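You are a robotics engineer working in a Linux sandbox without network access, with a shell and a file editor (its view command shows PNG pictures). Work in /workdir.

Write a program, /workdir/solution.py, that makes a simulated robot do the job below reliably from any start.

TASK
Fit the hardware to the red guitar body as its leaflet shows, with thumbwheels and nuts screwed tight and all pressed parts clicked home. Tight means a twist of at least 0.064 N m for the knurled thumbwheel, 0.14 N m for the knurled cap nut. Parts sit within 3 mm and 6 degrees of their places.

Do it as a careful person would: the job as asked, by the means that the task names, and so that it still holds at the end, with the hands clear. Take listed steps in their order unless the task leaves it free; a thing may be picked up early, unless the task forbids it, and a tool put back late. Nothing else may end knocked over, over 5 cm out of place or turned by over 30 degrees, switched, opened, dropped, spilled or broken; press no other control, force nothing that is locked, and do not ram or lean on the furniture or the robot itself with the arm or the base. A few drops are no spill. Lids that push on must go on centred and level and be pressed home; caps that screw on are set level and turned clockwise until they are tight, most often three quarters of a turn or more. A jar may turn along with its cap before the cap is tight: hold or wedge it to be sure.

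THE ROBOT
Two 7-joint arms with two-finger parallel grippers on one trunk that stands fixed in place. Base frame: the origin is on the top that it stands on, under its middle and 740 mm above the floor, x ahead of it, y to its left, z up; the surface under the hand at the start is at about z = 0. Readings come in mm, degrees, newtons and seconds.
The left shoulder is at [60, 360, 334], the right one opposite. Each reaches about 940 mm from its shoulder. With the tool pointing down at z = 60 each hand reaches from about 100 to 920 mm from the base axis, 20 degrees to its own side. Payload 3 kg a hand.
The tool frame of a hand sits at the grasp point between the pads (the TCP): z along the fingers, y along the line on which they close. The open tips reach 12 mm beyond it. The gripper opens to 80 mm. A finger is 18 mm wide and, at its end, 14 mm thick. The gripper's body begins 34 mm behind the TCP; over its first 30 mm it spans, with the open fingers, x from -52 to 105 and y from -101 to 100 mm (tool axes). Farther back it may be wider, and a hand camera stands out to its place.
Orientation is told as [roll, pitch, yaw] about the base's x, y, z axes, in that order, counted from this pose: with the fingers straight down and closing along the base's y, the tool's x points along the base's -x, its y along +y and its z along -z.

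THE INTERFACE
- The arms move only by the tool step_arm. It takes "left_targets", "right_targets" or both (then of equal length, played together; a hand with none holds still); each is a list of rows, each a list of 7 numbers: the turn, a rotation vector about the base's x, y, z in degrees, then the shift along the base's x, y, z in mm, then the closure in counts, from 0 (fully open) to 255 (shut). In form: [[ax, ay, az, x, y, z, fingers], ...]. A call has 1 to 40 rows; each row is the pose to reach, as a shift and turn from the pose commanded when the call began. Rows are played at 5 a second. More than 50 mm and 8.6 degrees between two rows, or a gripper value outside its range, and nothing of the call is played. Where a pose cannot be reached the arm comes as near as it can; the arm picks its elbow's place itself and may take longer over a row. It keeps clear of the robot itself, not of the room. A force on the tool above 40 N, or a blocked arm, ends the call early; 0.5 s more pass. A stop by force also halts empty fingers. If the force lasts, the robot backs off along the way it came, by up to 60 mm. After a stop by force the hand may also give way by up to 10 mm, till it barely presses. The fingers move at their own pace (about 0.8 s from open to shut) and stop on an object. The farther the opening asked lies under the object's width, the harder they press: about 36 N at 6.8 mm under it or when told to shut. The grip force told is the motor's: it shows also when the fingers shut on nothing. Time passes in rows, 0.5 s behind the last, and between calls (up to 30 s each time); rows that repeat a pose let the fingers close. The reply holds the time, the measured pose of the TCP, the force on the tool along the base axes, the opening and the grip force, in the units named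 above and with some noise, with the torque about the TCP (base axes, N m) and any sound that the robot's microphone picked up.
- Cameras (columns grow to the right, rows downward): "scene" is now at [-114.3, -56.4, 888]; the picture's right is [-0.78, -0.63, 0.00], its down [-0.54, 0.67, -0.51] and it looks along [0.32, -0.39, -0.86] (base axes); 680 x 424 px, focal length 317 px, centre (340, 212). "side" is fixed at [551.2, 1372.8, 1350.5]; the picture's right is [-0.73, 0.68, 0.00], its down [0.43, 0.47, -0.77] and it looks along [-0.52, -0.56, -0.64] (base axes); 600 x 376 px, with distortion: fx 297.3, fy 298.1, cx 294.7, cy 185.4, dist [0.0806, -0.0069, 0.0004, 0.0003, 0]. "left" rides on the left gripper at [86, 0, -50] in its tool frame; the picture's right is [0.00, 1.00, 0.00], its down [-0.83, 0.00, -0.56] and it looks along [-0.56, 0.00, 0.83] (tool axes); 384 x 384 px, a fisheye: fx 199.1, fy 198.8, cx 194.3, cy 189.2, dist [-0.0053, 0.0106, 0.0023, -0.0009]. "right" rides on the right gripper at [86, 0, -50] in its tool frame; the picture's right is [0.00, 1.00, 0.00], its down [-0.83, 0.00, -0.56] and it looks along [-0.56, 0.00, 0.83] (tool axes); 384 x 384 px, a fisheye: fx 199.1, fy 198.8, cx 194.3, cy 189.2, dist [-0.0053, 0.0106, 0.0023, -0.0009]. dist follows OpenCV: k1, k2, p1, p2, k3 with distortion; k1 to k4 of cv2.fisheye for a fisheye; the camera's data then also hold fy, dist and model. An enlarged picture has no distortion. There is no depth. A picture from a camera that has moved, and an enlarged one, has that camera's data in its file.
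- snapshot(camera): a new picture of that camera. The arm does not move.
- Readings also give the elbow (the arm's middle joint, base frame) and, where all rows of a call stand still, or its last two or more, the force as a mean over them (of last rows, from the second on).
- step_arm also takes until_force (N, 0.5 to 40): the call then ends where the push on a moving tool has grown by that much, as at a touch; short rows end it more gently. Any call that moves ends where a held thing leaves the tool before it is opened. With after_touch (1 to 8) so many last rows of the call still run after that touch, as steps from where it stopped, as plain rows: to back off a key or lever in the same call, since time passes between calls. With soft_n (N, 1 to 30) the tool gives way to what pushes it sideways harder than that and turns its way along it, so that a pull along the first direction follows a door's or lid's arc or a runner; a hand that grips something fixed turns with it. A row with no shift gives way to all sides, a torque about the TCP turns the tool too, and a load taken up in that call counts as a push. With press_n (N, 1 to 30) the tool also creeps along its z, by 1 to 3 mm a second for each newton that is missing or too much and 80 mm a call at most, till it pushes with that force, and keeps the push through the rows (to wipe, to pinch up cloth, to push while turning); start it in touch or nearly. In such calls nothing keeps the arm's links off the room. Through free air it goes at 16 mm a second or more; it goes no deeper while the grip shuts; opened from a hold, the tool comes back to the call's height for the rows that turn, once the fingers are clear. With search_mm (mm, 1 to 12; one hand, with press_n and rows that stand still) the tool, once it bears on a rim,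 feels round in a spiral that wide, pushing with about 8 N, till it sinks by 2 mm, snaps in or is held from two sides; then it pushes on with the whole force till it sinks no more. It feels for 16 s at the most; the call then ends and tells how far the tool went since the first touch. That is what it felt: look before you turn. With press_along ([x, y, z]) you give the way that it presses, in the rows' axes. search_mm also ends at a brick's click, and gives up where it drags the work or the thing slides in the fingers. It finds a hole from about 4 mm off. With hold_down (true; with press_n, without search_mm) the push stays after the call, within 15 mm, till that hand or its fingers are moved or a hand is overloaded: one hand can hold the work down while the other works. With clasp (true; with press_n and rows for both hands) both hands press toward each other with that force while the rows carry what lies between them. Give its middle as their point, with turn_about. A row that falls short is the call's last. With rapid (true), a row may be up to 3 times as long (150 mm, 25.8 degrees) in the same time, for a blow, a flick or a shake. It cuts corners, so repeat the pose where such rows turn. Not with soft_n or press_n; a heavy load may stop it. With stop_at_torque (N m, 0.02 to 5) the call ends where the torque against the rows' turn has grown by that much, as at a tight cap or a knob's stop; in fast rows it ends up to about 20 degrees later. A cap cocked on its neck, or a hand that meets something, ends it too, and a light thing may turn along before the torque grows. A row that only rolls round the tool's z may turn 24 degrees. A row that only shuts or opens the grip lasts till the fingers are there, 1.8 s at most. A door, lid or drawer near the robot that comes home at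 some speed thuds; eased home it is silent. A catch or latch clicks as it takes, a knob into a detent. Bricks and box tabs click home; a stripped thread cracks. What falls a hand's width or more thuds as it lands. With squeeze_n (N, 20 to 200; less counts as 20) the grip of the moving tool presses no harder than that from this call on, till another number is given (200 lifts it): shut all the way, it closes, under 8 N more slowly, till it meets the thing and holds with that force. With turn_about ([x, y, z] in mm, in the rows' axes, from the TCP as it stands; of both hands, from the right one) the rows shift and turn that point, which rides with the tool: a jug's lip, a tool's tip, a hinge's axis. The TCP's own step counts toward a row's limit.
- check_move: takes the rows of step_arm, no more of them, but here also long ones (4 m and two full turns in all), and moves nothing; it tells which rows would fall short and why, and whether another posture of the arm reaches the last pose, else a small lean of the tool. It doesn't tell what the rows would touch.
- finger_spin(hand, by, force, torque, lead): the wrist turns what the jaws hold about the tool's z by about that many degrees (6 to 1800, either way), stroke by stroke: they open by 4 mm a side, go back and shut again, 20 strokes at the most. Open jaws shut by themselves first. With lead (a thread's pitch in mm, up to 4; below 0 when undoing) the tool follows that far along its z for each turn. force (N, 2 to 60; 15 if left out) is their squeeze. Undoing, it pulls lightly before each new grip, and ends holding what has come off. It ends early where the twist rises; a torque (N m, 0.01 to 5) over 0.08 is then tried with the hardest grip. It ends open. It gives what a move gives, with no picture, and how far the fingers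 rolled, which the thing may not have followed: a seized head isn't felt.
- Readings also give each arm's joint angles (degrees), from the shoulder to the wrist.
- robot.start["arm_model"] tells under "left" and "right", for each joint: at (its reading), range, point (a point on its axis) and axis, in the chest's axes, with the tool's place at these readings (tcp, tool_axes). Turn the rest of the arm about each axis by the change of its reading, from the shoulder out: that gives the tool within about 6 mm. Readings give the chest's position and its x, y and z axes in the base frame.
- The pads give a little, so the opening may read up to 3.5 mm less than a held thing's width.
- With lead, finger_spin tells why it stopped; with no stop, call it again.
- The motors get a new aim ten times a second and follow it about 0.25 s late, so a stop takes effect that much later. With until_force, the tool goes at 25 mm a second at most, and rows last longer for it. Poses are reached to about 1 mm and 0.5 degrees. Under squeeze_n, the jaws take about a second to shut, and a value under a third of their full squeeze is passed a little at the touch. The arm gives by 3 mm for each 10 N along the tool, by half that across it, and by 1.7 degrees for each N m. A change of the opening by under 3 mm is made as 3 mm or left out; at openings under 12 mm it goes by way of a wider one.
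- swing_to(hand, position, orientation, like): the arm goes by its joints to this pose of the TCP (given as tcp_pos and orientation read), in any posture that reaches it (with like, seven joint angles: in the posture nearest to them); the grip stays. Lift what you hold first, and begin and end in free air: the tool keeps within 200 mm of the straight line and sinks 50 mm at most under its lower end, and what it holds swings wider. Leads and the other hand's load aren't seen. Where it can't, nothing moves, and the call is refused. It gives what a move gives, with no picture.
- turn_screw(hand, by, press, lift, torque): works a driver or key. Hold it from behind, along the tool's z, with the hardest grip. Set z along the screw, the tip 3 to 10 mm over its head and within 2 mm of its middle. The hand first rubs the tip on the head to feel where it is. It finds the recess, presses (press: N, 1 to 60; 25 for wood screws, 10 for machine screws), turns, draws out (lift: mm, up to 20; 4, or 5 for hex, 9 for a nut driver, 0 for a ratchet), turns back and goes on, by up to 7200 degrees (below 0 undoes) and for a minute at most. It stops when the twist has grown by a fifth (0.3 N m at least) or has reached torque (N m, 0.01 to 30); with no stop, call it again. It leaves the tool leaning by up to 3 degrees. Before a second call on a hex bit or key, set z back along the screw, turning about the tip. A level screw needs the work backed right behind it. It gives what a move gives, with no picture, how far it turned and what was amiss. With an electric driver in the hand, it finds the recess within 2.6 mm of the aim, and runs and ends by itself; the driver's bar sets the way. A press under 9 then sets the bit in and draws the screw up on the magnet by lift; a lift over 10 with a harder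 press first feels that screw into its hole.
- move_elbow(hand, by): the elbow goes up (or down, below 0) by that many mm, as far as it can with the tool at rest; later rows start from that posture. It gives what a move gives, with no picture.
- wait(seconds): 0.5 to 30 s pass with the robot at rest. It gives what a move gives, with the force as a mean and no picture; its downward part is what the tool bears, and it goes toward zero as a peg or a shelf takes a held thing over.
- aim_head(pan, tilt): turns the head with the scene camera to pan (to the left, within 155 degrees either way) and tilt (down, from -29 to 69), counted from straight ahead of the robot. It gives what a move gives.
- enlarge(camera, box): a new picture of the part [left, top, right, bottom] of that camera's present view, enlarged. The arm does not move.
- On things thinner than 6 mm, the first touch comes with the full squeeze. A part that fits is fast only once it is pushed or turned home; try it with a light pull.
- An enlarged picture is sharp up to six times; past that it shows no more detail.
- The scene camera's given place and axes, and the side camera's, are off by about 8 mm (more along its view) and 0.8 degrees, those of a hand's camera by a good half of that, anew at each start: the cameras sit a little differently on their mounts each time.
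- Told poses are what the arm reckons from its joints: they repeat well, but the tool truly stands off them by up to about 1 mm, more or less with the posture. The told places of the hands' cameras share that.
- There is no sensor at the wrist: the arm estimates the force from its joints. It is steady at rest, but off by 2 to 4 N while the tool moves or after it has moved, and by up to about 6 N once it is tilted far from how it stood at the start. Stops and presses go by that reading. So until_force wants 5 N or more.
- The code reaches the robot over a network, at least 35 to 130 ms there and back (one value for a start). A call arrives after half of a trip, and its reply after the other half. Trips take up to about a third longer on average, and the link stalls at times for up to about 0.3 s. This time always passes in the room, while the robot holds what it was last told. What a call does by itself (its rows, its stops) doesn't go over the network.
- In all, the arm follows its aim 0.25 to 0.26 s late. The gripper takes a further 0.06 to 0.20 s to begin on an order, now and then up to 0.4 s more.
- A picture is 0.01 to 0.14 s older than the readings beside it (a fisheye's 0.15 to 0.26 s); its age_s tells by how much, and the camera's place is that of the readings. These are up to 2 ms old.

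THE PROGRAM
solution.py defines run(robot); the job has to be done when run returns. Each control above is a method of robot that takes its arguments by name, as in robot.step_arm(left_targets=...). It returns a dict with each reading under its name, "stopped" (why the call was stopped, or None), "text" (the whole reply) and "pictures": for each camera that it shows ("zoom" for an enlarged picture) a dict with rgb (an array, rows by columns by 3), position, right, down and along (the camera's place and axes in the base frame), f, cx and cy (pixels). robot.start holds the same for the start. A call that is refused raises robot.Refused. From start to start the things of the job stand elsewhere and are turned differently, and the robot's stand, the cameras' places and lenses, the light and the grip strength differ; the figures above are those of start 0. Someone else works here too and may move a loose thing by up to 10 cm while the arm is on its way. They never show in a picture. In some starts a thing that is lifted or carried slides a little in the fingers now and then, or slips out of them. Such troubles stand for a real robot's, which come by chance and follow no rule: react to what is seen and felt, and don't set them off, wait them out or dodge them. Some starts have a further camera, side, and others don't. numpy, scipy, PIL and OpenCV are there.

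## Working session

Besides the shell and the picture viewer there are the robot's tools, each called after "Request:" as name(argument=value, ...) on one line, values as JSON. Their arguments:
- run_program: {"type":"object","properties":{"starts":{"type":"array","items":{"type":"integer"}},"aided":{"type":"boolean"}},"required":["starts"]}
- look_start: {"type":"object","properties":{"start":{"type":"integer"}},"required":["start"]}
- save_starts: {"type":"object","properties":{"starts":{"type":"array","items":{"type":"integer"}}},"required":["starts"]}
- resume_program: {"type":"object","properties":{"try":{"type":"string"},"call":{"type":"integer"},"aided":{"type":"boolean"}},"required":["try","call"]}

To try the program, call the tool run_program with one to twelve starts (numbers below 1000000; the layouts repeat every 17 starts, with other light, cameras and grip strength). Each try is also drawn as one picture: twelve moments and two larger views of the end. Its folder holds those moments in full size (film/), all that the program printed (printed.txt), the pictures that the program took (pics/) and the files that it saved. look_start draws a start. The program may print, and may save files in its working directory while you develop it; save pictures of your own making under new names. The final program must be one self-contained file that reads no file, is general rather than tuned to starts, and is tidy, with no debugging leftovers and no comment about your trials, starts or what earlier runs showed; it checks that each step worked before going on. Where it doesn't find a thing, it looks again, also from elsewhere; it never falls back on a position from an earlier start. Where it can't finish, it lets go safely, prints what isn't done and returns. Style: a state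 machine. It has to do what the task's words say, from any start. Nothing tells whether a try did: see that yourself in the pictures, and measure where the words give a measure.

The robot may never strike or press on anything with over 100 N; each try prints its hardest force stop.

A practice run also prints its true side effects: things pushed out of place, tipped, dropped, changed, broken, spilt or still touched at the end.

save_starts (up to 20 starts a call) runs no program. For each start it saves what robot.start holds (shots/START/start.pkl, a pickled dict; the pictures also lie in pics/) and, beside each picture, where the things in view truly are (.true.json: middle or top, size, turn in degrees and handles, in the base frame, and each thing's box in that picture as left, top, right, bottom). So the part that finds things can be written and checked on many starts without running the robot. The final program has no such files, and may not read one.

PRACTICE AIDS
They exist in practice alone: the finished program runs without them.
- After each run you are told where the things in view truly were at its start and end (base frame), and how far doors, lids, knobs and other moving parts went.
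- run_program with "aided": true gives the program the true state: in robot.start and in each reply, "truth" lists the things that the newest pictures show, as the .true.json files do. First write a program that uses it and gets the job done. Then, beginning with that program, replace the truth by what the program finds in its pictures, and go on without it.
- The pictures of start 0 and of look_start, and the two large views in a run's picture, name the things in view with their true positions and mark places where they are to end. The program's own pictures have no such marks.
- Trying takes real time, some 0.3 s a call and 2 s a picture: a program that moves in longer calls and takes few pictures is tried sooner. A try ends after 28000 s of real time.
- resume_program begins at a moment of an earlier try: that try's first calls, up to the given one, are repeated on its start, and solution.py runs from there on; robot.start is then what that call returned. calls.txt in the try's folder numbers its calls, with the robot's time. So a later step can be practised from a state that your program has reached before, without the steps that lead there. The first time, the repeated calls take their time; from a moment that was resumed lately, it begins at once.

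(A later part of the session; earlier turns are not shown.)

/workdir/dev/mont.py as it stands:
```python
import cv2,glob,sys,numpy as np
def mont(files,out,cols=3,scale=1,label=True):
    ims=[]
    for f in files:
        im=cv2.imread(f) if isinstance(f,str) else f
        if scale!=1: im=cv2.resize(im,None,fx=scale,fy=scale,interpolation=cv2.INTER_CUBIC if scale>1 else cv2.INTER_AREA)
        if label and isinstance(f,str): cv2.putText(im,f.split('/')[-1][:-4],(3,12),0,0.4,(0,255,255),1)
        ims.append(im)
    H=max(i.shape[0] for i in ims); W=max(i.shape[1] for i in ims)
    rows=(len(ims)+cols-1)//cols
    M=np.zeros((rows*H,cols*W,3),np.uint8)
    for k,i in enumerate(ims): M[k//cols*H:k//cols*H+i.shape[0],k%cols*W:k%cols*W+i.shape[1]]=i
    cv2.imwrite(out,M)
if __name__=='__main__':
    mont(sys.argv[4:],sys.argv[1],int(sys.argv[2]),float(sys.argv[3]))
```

View /workdir/pics/m.png

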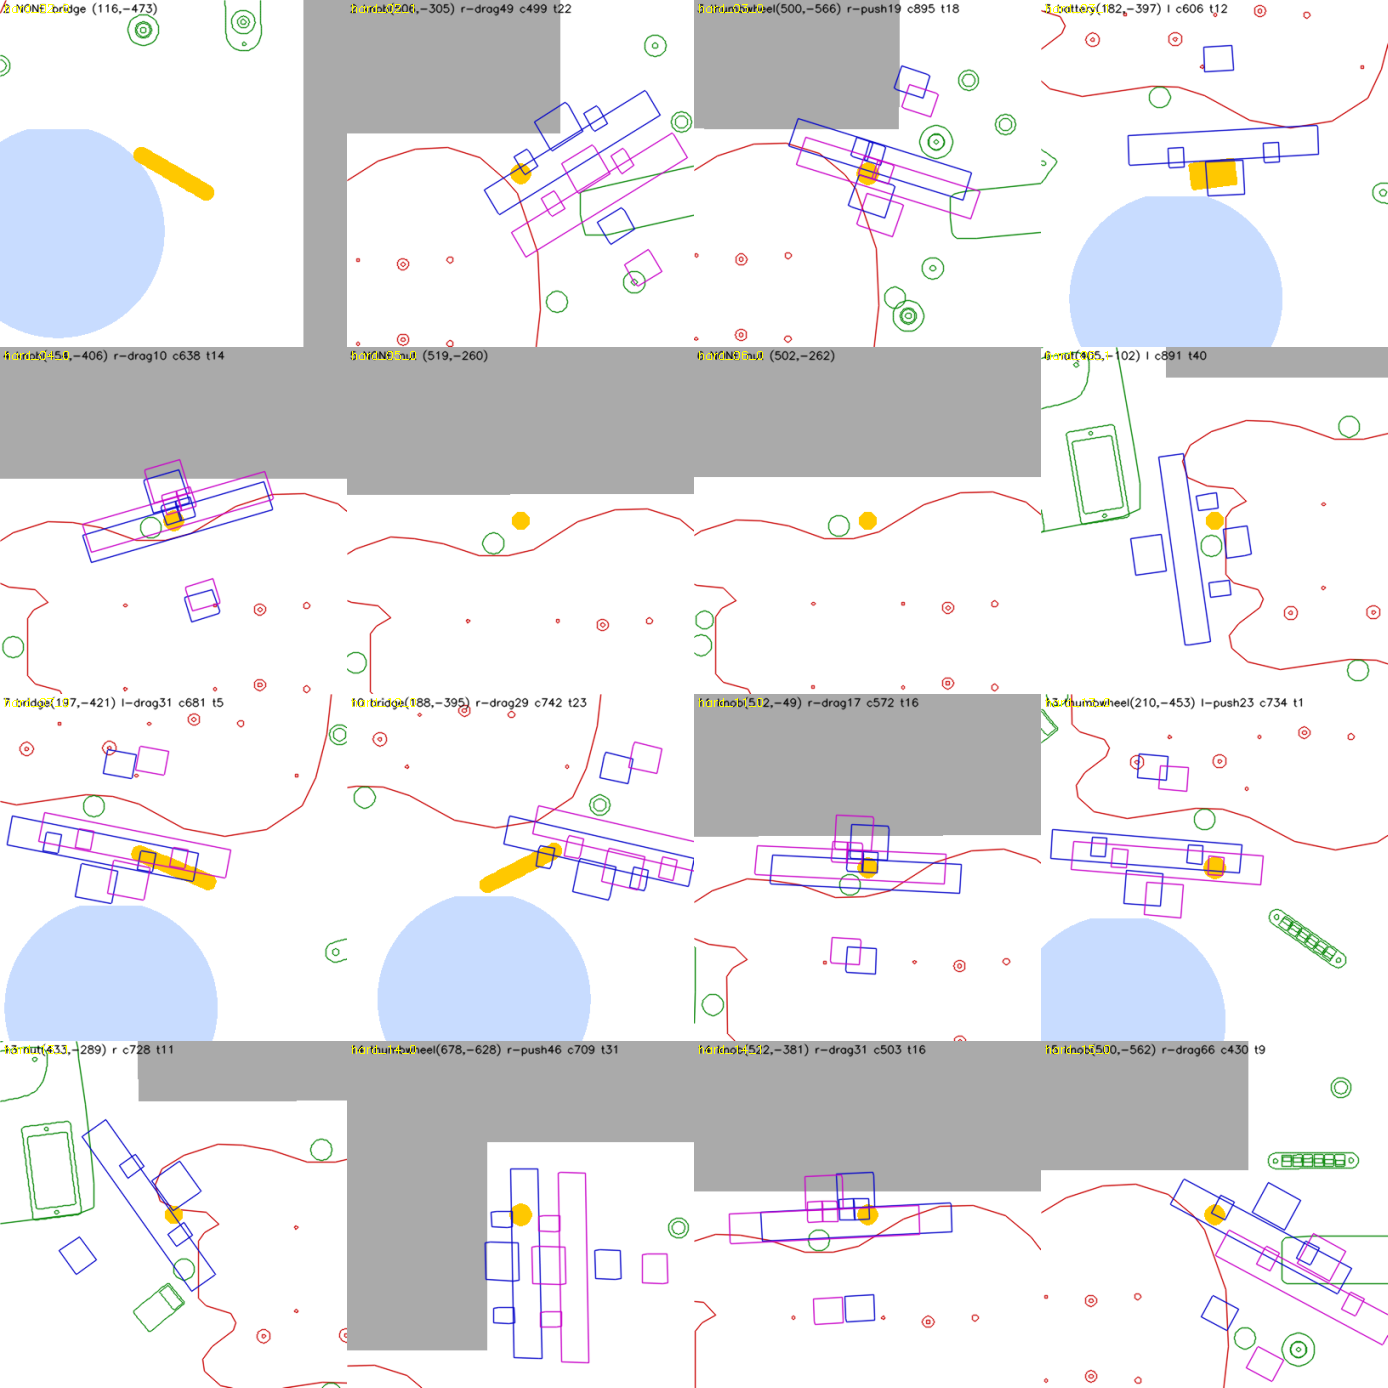

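```bash
cd /workdir; awk '/^15[0-9] /,/^226 /' runs/034_start25/tap.txt | cut -c1-210 | grep -v "^   REF" | grep -v "wait\|enlarge" | head -70; sed -n '/\[168/,/\[227/p' runs/034_start25/log.txt | cut -c1-200
```

```text
150 214s step_arm left=1x[0, 0, 0, 0, 0, 0, 37] -> [214.0, -214.4, 139.8] F[1.0, -0.2, -0.9] gap68.0 q[61, 25, 14, 115, -3, 45, -131] 
153 217s step_arm left=3x[-0.1, -0.1, -0.2, -7.8, 4.2, -86.4, 37.0] -> [206.0, -209.6, 53.4] F[1.4, 1.4, -0.2] gap68.0 q[62, 34, 13, 115, -7, 35, -128] 
== PICK
156 219s step_arm left=1x[0.0, 0.3, 0.2, -0.3, -0.5, -5.3, 37.0] -> [206.2, -210.6, 48.4] F[1.2, 1.0, -0.1] gap68.0 q[62, 35, 13, 115, -6, 35, -128] 
158 221s step_arm left=1x[-0.2, -0.2, -0.2, -0.3, 0.6, -0.0, 37.0] -> [205.5, -210.3, 48.8] F[1.4, 1.4, -0.2] gap68.0 q[62, 35, 13, 115, -7, 34, -128] 
160 223s step_arm left=1x[0.3, 0.0, 0.1, -0.0, 0.3, -0.1, 37.0] -> [205.8, -210.3, 48.5] F[1.3, 1.3, 0.3] gap68.0 q[62, 35, 13, 115, -7, 35, -128] 
162 225s step_arm left=1x[-0.1, 0.2, 0.2, -0.0, 0.4, -0.1, 37.0] -> [205.7, -209.7, 47.6] F[1.2, 1.3, -0.1] gap68.0 q[62, 35, 13, 115, -6, 34, -128] 
163 227s step_arm left=3x[0.1, -0.3, -0.3, -2.7, 1.1, -29.2, 37.0] until_force=10 -> [202.7, -208.4, 18.7] F[2.2, 1.5, 1.2] gap68.0 q[64, 39, 11, 114, -6, 31, -128] 
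165 229s step_arm left=1x[0, 0, 0, 0, 0, 0, 255] -> [202.7, -208.4, 19.0] F[1.9, 2.1, 1.4] gap18.3 q[64, 39, 11, 114, -6, 31, -128] 
168 233s step_arm left=9x[0.0, 0.0, 0.0, 11.1, -5.5, 121.0, 255.0] -> [214.7, -213.9, 140.1] F[0.5, 1.7, -2.7] gap18.3 q[61, 25, 14, 114, -3, 45, -131] 
== SET_DOWN
169 235s swing_to like=[53.4, 2.1, 17.0, 148.3, 0.5, 34.5, -170.0] -> [200.2, -41.1, 139.7] F[1.1, -0.2, -1.3] gap18.3 q[50, 2, 20, 148, 0, 34, -170] 
172 238s step_arm left=4x[-0.1, 0.1, -0.1, -0.1, 0.4, -111.7, 255.0] -> [200.6, -42.5, 33.3] F[2.5, 0.6, 9.5] gap18.3 q[56, 21, 12, 146, -12, 18, -161] 
173 239s step_arm left=11x[0.3, 0.1, 0.0, -0.6, 1.3, -15.8, 255.0] until_force=8 -> [200.7, -42.8, 33.4] F[2.0, 1.5, 1.0] gap18.3 q[55, 21, 13, 146, -12, 18, -161] stopped in row 3: the force on the tool change
175 242s step_arm left=1x[0, 0, 0, 0, 0, 0, 172] -> [200.1, -41.4, 33.6] F[2.1, 1.1, -1.7] gap26.5 q[55, 21, 13, 146, -12, 19, -162] 
176 244s step_arm left=8x[0.0, 0.0, 0.0, 0.0, 0.0, 106.4, 172.0] -> [199.8, -41.3, 139.5] F[0.4, -0.2, -2.3] gap26.5 q[49, 2, 22, 148, 1, 34, -170] 
== CHOOSE
== LOCATE
177 246s swing_to like=[11.9, -11.8, 14.3, 147.2, 0.5, 48.0, -113.5] -> [439.4, 181.0, 230.0] F[0.5, -0.4, -1.0] gap26.5 q[14, -12, 12, 147, 0, 48, -113] 
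178 249s swing_to like=[-25.1, -25.9, 7.2, 146.1, 0.2, 61.5, -56.7] -> [430.9, 485.8, 321.4] F[2.3, -0.5, -1.0] gap26.5 q[-24, -26, 6, 146, 0, 61, -56] 
179 251s swing_to like=[-62.0, -40.0, 0.0, 145.0, 0.0, 75.0, 0.0] -> [219.2, 660.9, 402.2] F[2.0, 0.8, -0.8] gap26.5 q[-60, -40, -2, 145, -1, 75, 1] 
181 254s swing_to like=[29.9, -27.9, 3.7, 130.3, 1.6, 57.5, -28.0] -> [450.3, -95.3, 484.9] F[0.0, -0.7, -0.7] gap79.9 q[29, -28, 4, 130, 2, 57, -28] 
182 256s swing_to like=[59.6, -10.8, 7.4, 165.6, 3.3, 25.1, -56.0] -> [200.5, -41.5, 140.2] F[1.1, -0.1, -0.1] gap79.9 q[59, -11, 9, 166, 4, 25, -56] 
184 259s step_arm right=1x[0, 0, 0, 0, 0, 0, 172] -> [200.4, -41.4, 139.8] F[0.4, 0.1, -0.3] gap26.3 q[59, -11, 9, 166, 4, 25, -56] 
187 262s step_arm right=4x[-0.1, 0.2, -10.1, 12.9, -7.2, -90.8, 172.0] -> [212.7, -49.5, 48.9] F[1.1, -1.2, -0.6] gap26.3 q[57, 10, 5, 164, -6, 6, -42] 
== PICK
190 264s step_arm right=1x[0.1, -0.4, -0.1, 0.7, 0.9, -5.2, 172.0] -> [213.2, -48.3, 44.8] F[0.0, -2.1, -1.1] gap26.3 q[59, 12, 2, 164, -9, 5, -40] 
192 266s step_arm right=1x[-0.2, 0.2, -0.1, 0.3, -0.3, -0.8, 172.0] -> [214.1, -48.6, 43.5] F[1.0, -1.2, -1.4] gap26.3 q[59, 12, 3, 163, -8, 5, -40] 
194 268s step_arm right=1x[0.3, 0.1, -0.1, -0.6, -0.1, 0.4, 172.0] -> [213.0, -48.2, 43.6] F[1.2, -0.7, -0.2] gap26.3 q[58, 12, 4, 163, -8, 5, -40] 
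196 270s step_arm right=1x[-0.2, -0.1, 0.2, 0.3, -0.5, 0.3, 172.0] -> [213.1, -48.3, 43.7] F[1.3, -0.8, -0.3] gap26.3 q[58, 12, 4, 163, -8, 5, -40] 
197 271s step_arm right=3x[-0.2, -0.1, 0.2, 0.4, -0.4, -29.7, 172.0] until_force=10 -> [214.4, -49.1, 31.4] F[0.9, -0.1, -0.2] gap26.3 q[60, 15, 2, 163, -9, 2, -39] stopped in row 2: the force on the tool chang
== RECOVER
199 273s step_arm right=1x[0, 0, 0, 0, 0, 0, 171] -> [214.0, -48.9, 31.4] F[0.7, 0.4, -0.8] gap26.5 q[60, 15, 2, 163, -9, 3, -40] 
200 275s step_arm right=8x[0.0, 0.0, 0.0, 0.0, 0.0, 108.6, 171.0] -> [213.8, -49.7, 140.1] F[0.6, -0.4, -1.4] gap26.3 q[55, -11, 10, 166, 4, 26, -49] 
== SEEK
201 277s step_arm right=1x[0, 0, 0, 0, 0, 0, 0] -> [213.9, -49.6, 139.9] F[0.4, -0.6, -1.3] gap79.7 q[55, -11, 10, 166, 4, 26, -49] 
202 279s swing_to like=[45.5, -8.7, 12.5, 130.9, 7.0, 81.3, 10.0] -> [254.1, -8.1, 298.7] F[0.0, -1.3, 0.2] gap79.7 q[46, -9, 12, 131, 7, 81, 10] 
205 282s swing_to like=[45.1, -31.1, 1.8, 151.6, 1.6, 83.5, 1.0] -> [246.1, -154.8, 298.7] F[1.5, -1.5, -0.3] gap79.7 q[44, -31, 3, 151, 2, 84, 0] 
208 287s swing_to like=[20.8, -10.5, 10.0, 135.7, 28.1, 64.0, 61.0] -> [410.9, -71.9, 298.9] F[-0.6, -2.1, -0.8] gap79.7 q[23, -10, 8, 136, 28, 64, 61] 
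211 291s swing_to like=[41.9, -16.4, 11.4, 145.8, 33.6, 79.3, 37.0] -> [183.3, -31.2, 273.2] F[2.2, -2.2, -0.7] gap79.7 q[41, -16, 12, 146, 33, 79, 37] 
== CHOOSE
== LOCATE
214 296s swing_to like=[52.8, -8.1, 10.4, 162.5, 3.4, 25.5, -50.0] -> [229.1, -35.5, 140.0] F[-0.2, -1.5, -0.7] gap79.7 q[52, -8, 12, 162, 4, 25, -50] 
216 299s step_arm right=1x[0, 0, 0, 0, 0, 0, 172] -> [229.2, -35.6, 140.1] F[-0.2, -1.6, -0.7] gap26.5 q[52, -8, 12, 162, 4, 25, -50] 
219 302s step_arm right=4x[-0.1, -0.0, 0.1, -5.0, -3.6, -91.1, 172.0] -> [224.2, -39.4, 48.6] F[0.1, -1.0, -0.5] gap26.5 q[53, 12, 7, 161, -11, 7, -39] 
== PICK
222 304s step_arm right=1x[-0.1, -0.0, 0.0, 0.2, 0.4, -4.9, 172.0] -> [224.5, -38.9, 43.9] F[0.3, -0.4, 0.3] gap26.5 q[54, 13, 6, 161, -12, 6, -39] 
224 307s step_arm right=4x[-0.1, -0.1, 0.0, 0.1, -0.1, -30.0, 172.0] until_force=10 -> [225.0, -39.6, 29.5] F[0.3, -1.0, 1.6] gap26.5 q[57, 16, 2, 160, -14, 4, -37] stopped in row 3: the force on the tool chang
== RECOVER
226 309s step_arm right=1x[0, 0, 0, 0, 0, 0, 171] -> [224.9, -39.6, 29.5] F[0.4, -1.0, 0.5] gap26.5 q[57, 16, 2, 160, -14, 4, -37] 
  [168 233s cpu11] SET_DOWN 
      #171 see_held d [ 0.17 -0.11 -0.29 -0.   -0.31 -0.03] 0.98
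  [176 244s cpu12] CHOOSE 
  [176 244s cpu12] LOCATE tailpiece at [200. -41.   0.] right c133 square tilt0 q[ 60. -11.   7. 166.   3.  25. -56.]
      #186 look_closer d [-1.01 -0.02  0.   -0.   -0.   -0.09] 0.47
      #189 look_closer d [-0.08 -0.16  0.49 -0.    0.   -0.11] 0.30
  [189 263s cpu12] PICK 
PICK (tailpiece): the hand did not get down to it
  [198 272s cpu12] RECOVER 
  [200 275s cpu12] SEEK tailpiece [213.5 -48.7   0. ]
   stock: found [229.3 -36.3   0. ] 110
  [213 292s cpu15] CHOOSE 
  [213 292s cpu16] LOCATE tailpiece at [229. -36.   0.] right c64 square tilt0 q[ 53.  -8.  10. 163.   3.  25. -50.]
      #218 look_closer d [ 0.06 -0.21  0.   -0.   -0.    0.12] 0.46
      #221 look_closer d [-0.   -0.37  0.52  0.   -0.   -0.07] 0.39
  [221 303s cpu16] PICK 
PICK (tailpiece): the hand did not get down to it
  [225 308s cpu16] RECOVER 
  [227 311s cpu16] SEEK tailpiece [224.5 -39.1   0. ]
```

```bash
cd /workdir; awk '/^25[0-9] /,/^281 /' runs/034_start49/tap.txt | cut -c1-200 | grep -v "wait\|enlarge" | head -40; python3 dev/mont.py pics/m.png 4 0.8 $(ls runs/034_start25/o01[6-9]*.jpg runs/034_start25/o02*.jpg | head -12)
```

```text
250 317s swing_to like=[-53.9, -2.1, 30.1, 126.6, 6.7, 34.3, 30.9] -> [603.0, -593.2, 338.6] F[-1.6, -0.2, -0.3] gap18.7 q[-49, -2, 25, 127, 6, 34, 31] 
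251 318s swing_to like=[-64.6, -31.7, 50.8, 142.5, 19.7, 26.1, 31.9] -> [563.1, -492.5, 396.1] F[-1.2, -1.0, 2.4] gap18.7 q[-63, -31, 50, 143, 18, 26, 33] 
252 320s swing_to like=[-66.1, -36.0, 66.1, 170.8, 56.0, 40.6, 37.0] -> [343.1, -440.6, 139.9] F[0.1, 0.7, -1.4] gap18.7 q[-65, -35, 65, 171, 55, 40, 38] 
== INSERT
254 322s step_arm right=2x[0.1, 0.1, 0.1, 0.0, 0.1, -44.1, 255.0] -> [343.5, -439.8, 96.4] F[-0.2, 0.7, 0.3] gap18.7 q[-77, -19, 78, 170, 55, 23, 38] 
256 324s step_arm right=1x[-0.0, -0.1, 0.0, -0.3, -0.6, -0.7, 255.0] -> [342.5, -441.0, 95.1] F[0.3, 0.6, 0.1] gap18.7 q[-78, -19, 78, 170, 55, 23, 37] 
258 326s step_arm right=1x[-0.0, -0.1, 0.0, 0.5, 0.5, 0.5, 255.0] -> [343.4, -440.0, 96.0] F[-0.1, 0.5, 0.2] gap18.7 q[-77, -19, 78, 170, 55, 23, 38] 
262 328s step_arm right=1x[0.0, -0.0, 0.0, -0.1, -0.2, -9.4, 255.0] -> [343.8, -441.2, 86.8] F[1.7, 0.3, 2.1] gap18.7 q[-83, -15, 83, 170, 53, 19, 38] 
264 330s step_arm right=1x[0.0, -0.0, 0.0, -0.5, 0.9, -0.4, 255.0] -> [342.7, -440.2, 85.8] F[0.9, 1.0, 1.4] gap18.7 q[-84, -15, 84, 170, 53, 19, 38] 
266 331s step_arm right=1x[0.0, -0.0, 0.0, 0.4, 0.1, 0.6, 255.0] -> [343.3, -439.5, 86.9] F[0.2, 0.8, 2.4] gap18.7 q[-83, -15, 83, 170, 53, 19, 38] 
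268 333s step_arm right=1x[0.0, -0.0, 0.0, -0.1, -0.7, -0.3, 255.0] -> [342.7, -440.2, 86.6] F[-0.5, 0.2, 0.8] gap18.7 q[-83, -15, 83, 170, 53, 19, 38] 
269 336s step_arm right=16x[-0.1, -0.0, 0.0, 0.5, -0.0, -23.9, 255.0] until_force=9 -> [343.3, -440.6, 68.7] F[0.4, -0.4, -0.1] gap18.7 q[-107, -10, 106, 169, 55, 13, 36] stopped in row 13: the force 
== RELEASE
271 338s step_arm right=1x[0, 0, 0, 0, 0, 0, 163] -> [343.3, -440.7, 68.7] F[0.4, 0.3, 1.3] gap28.9 q[-107, -10, 107, 169, 55, 13, 36] 
== SCREW
273 344s step_arm right=22x[-0.3, -0.8, 150.9, -0.0, 0.2, -0.7, 163.0] -> [343.7, -440.2, 68.3] F[-0.1, -1.6, -0.6] gap28.9 q[-120, -3, 112, 172, 27, 7, -96] 
275 346s step_arm right=1x[-0.4, 0.0, -0.1, -0.5, -0.1, -0.3, 163.0] -> [343.8, -440.1, 68.2] F[-1.1, -0.7, -0.1] gap28.9 q[-119, -4, 112, 173, 27, 7, -95] 
277 348s step_arm right=1x[0.3, 0.2, -0.1, -0.5, -0.3, -0.2, 163.0] -> [342.3, -440.2, 68.1] F[0.9, -2.0, -0.8] gap28.9 q[-117, -3, 109, 173, 26, 7, -94] 
279 350s step_arm right=1x[-0.0, -0.2, -0.1, 0.9, -0.1, -0.1, 163.0] -> [343.2, -441.1, 68.2] F[0.1, -1.8, 0.7] gap28.9 q[-120, -3, 112, 172, 27, 7, -95] 
280 370s finger_spin by=810 force=30 torque=0.1 lead=0.8 -> [343.3, -440.8, 69.0] F[-6.2, 1.3, 14.0] gap19.9 q[-88, 1, 68, 173, -16, 7, -164] stopped: the force on the tool passed its limit at 52 N (t
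281 371s step_arm right=1x[0, 0, 0, 0, 0, 0, 163] -> [343.3, -440.8, 68.9] F[0.2, -0.6, 1.1] gap29.6 q[-89, 1, 69, 173, -15, 7, -164] 
```

View /workdir/pics/m.png

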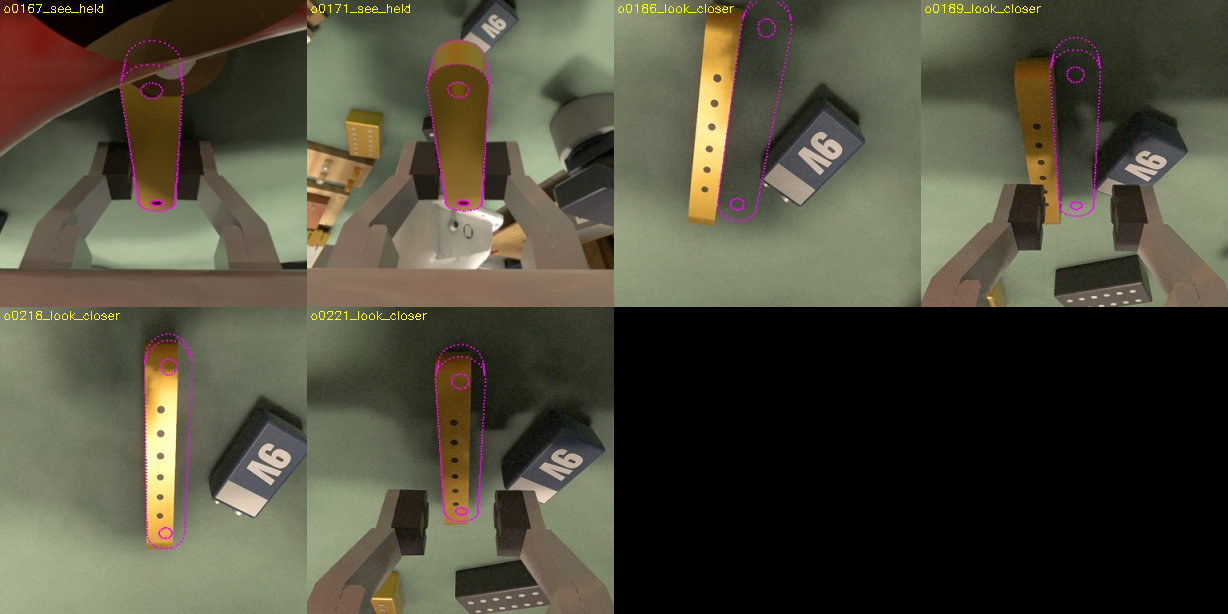

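```bash
cd /workdir; for d in runs/023* runs/032* runs/033* runs/034*; do echo -n "$d: "; tail -1 $d/printed.txt; done; nproc; cat /sys/fs/cgroup/cpu.max 2>/dev/null; free -g | head -2; ps aux --sort=-%cpu | head -5 | cut -c1-200
```

```text
runs/023_start0: done 18/20, setbacks 16, 2590 s, real 2487, cpu 121
runs/023_start3: done 16/20, setbacks 31, 2455 s, real 2452, cpu 153
runs/023_start5: done 16/20, setbacks 37, 2416 s, real 2397, cpu 204
runs/023_start7: done 3/20, setbacks 23, 854 s, real 796, cpu 43
runs/032_start0: done 0/20, setbacks 1, 550 s, real 490, cpu 38
runs/032_start1: done 0/20, setbacks 0, 402 s, real 393, cpu 28
runs/032_start3: done 0/20, setbacks 30, 584 s, real 554, cpu 98
runs/032_start5: done 0/20, setbacks 4, 701 s, real 629, cpu 100
runs/033_start41: done 2/20, setbacks 1, 1691 s, real 1707, cpu 364
runs/033_start43: done 6/20, setbacks 23, 2448 s, real 2293, cpu 78
runs/033_start44: done 2/20, setbacks 33, 2339 s, real 2277, cpu 187
runs/033_start46: done 19/20, setbacks 31, 3880 s, real 3958, cpu 141
runs/034_start25: done 0/20, setbacks 2, 897 s, real 827, cpu 73
runs/034_start49: done 3/20, setbacks 0, 841 s, real 788, cpu 15
2
               total        used        free      shared  buff/cache   available
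Mem:               3           0           3           0           0           3
USER       PID %CPU %MEM    VSZ   RSS TTY      STAT START   TIME COMMAND
root         1  0.3  0.3  67420 14308 ?        S<Ll 11:41   1:28 /process_api --firecracker-init --addr 0.0.0.0:2024 --max-ws-buffer-size 32768 --block-local-connections --log-vsock-port 5002 --contro
root      4824  0.2  0.0      0     0 ?        I    14:08   0:41 [kdamond.0]
root        51  0.0  0.0      0     0 ?        S    11:41   0:06 [kswapd0]
```

```bash
cd /workdir
grep -h "is fitted\|not home" runs/033*/log.txt | sed 's/Step .: the //' | sort | awk '{printf "%s | ", $0}' | cut -c1-2500; echo; for k in tailpiece thumbwheel bridge "cap nut" battery "black pickup" "gold pickup" pickguard "pickup ring" "toggle switch" "output jack" "control panel" "switch cap" knob; do echo -n "$k: "; cat runs/03[23]*/log.txt | awk -v k="$k" '/\] LOCATE/{on=index($0,"LOCATE " k " at")>0; n=0} on&&/look_closer/{printf "%s%s", (n++?"/":" "), $NF}' | cut -c1-330; echo; done
```

```text
The pickup ring is not home yet (+0.3 mm, 0.42). | The thumbwheel is not home yet (+3.1 mm, 1.01). | battery is fitted (+0.2 mm, 0.96). | black pickup is fitted (-1.9 mm, 0.88). | bridge is fitted (+0.9 mm, 0.83). | bridge is fitted (-0.4 mm, 0.88). | cap nut is fitted (+0.0 mm, 0.83). | cap nut is fitted (-0.2 mm, 0.90). | cap nut is fitted (-0.3 mm, 0.90). | cap nut is fitted (-0.9 mm, 0.85). | control panel is fitted (-0.0 mm, 0.77). | gold pickup is fitted (-1.4 mm, 1.00). | knob is fitted (+1.0 mm, 0.80). | knob is fitted (+1.1 mm, 0.89). | knob is fitted (+1.2 mm, 0.90). | output jack is fitted (-0.5 mm, 0.65). | pickguard is fitted (+0.2 mm, 1.11). | pickup ring is fitted (+0.2 mm, 0.43). | pickup ring is fitted (+0.3 mm, 1.16). | switch cap is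 fitted (+0.2 mm, 0.75). | tailpiece is fitted (+0.1 mm, 0.92). | tailpiece is fitted (-0.0 mm, 0.95). | tailpiece is fitted (-0.2 mm, 0.96). | tailpiece is fitted (-0.2 mm, 0.98). | thumbwheel is fitted (+0.0 mm, 0.84). | thumbwheel is fitted (+0.0 mm, 0.94). | thumbwheel is fitted (+0.2 mm, 0.80). | thumbwheel is fitted (+0.2 mm, 0.83). | thumbwheel is fitted (+0.2 mm, 0.88). | thumbwheel is fitted (+1.1 mm, 0.81). | toggle switch is fitted (-0.2 mm, 0.60). | 

tailpiece:  1.03/1.09 1.23/1.14 1.15/1.13 1.22/1.22 1.17/1.11 1.21/1.17 1.06/1.04 1.18/1.17 1.18/1.16

thumbwheel:  1.03/0.94 1.10/1.10 1.13/1.12 1.13 1.17/1.08 0.93/1.02 0.93/0.95 1.19 1.08/0.05 1.01/1.05 1.03/1.13 1.12/1.04 1.06/1.07 1.01/1.04 1.02/1.05 1.06/1.11 1.02/1.10 1.01/1.04 1.04/1.12 1.00/1.02 1.02/1.08 1.12/1.10 1.00/1.01 1.14 1.11/1.16 1.09/1.12 1.10/1.10 1.12/1.13 1.12/0.00 1.09/1.06 1.06/0.96 1.10/1.06 1.11/1.08 1.11/1.08 1.10

bridge:  0.80/0.82 1.01/1.00 0.88/0.75 0.83/0.89 0.82/0.83 0.98/0.88 0.99/0.89 0.77/0.70 0.51/0.51 0.92/0.91 0.94/0.97 0.90/0.79

cap nut:  0.84/0.85 0.80 0.82 0.81 0.81 0.89 0.78 0.92/0.79 0.82/0.68 0.88 1.00 0.84/0.83 0.85/0.83 0.90/0.76 0.55/0.45 0.87/0.67 0.90/0.79 0.98/0.86

battery:  0.82/0.04 0.86/0.80 1.02/0.83 0.97/0.84 0.92/0.88 1.01/0.90 1.01/0.91 0.93/0.86 0.93/0.97 1.02/1.00 0.82/0.84 0.87/0.84 0.92/0.90 1.00/0.89 0.92/0.99 1.01/0.87 0.93/0.98 0.90/0.87 0.51/0.46 0.68/0.62 0.63/0.64 0.62/0.49 0.65/0.52 0.70/0.65 0.63/0.63 0.63/0.49 0.64/0.61 0.63/0.52 0.94/0.88 0.91/0.81 0.86/0.85 0.84/0.74 0.86/0.75

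black pickup:  0.99/0.84 0.94/0.85 0.86/0.76 1.04/1.12 0.89/0.78 0.89/0.84

gold pickup:  0.89/0.82 0.89/0.90 1.01/0.90

pickguard:  1.13/1.14

pickup ring:  1.20/1.13 1.23/1.13 0.62 0.86/0.79

toggle switch:  0.61/0.64 0.74/0.63 0.79/0.85 0.66/0.61

output jack:  0.69/0.79 0.80/0.75

control panel:  0.86/0.80

switch cap:  0.80/0.58

knob:  0.92/0.61 0.70/0.68 0.80/0.66 0.85/0.79 0.78/0.69 0.87/0.76 0.84/0.05 0.89/0.75 0.87/0.70 0.71/0.61 0.91/0.69 0.84/0.73 0.91/0.65 0.92/0.66 0.97/0.78 0.89/0.64 0.43/0.23 0.37 0.34/0.25 0.32 0.34/0.27 0.51/0.22 0.29/0.22 0.48/0.25 0.47/0.15 0.28 0.27/0.21 0.49/0.15 0.36/0.22 0.45/0.28 0.30/0.34 0.52/0.16 0.37/0.25 0.31/0.19 0.31
```

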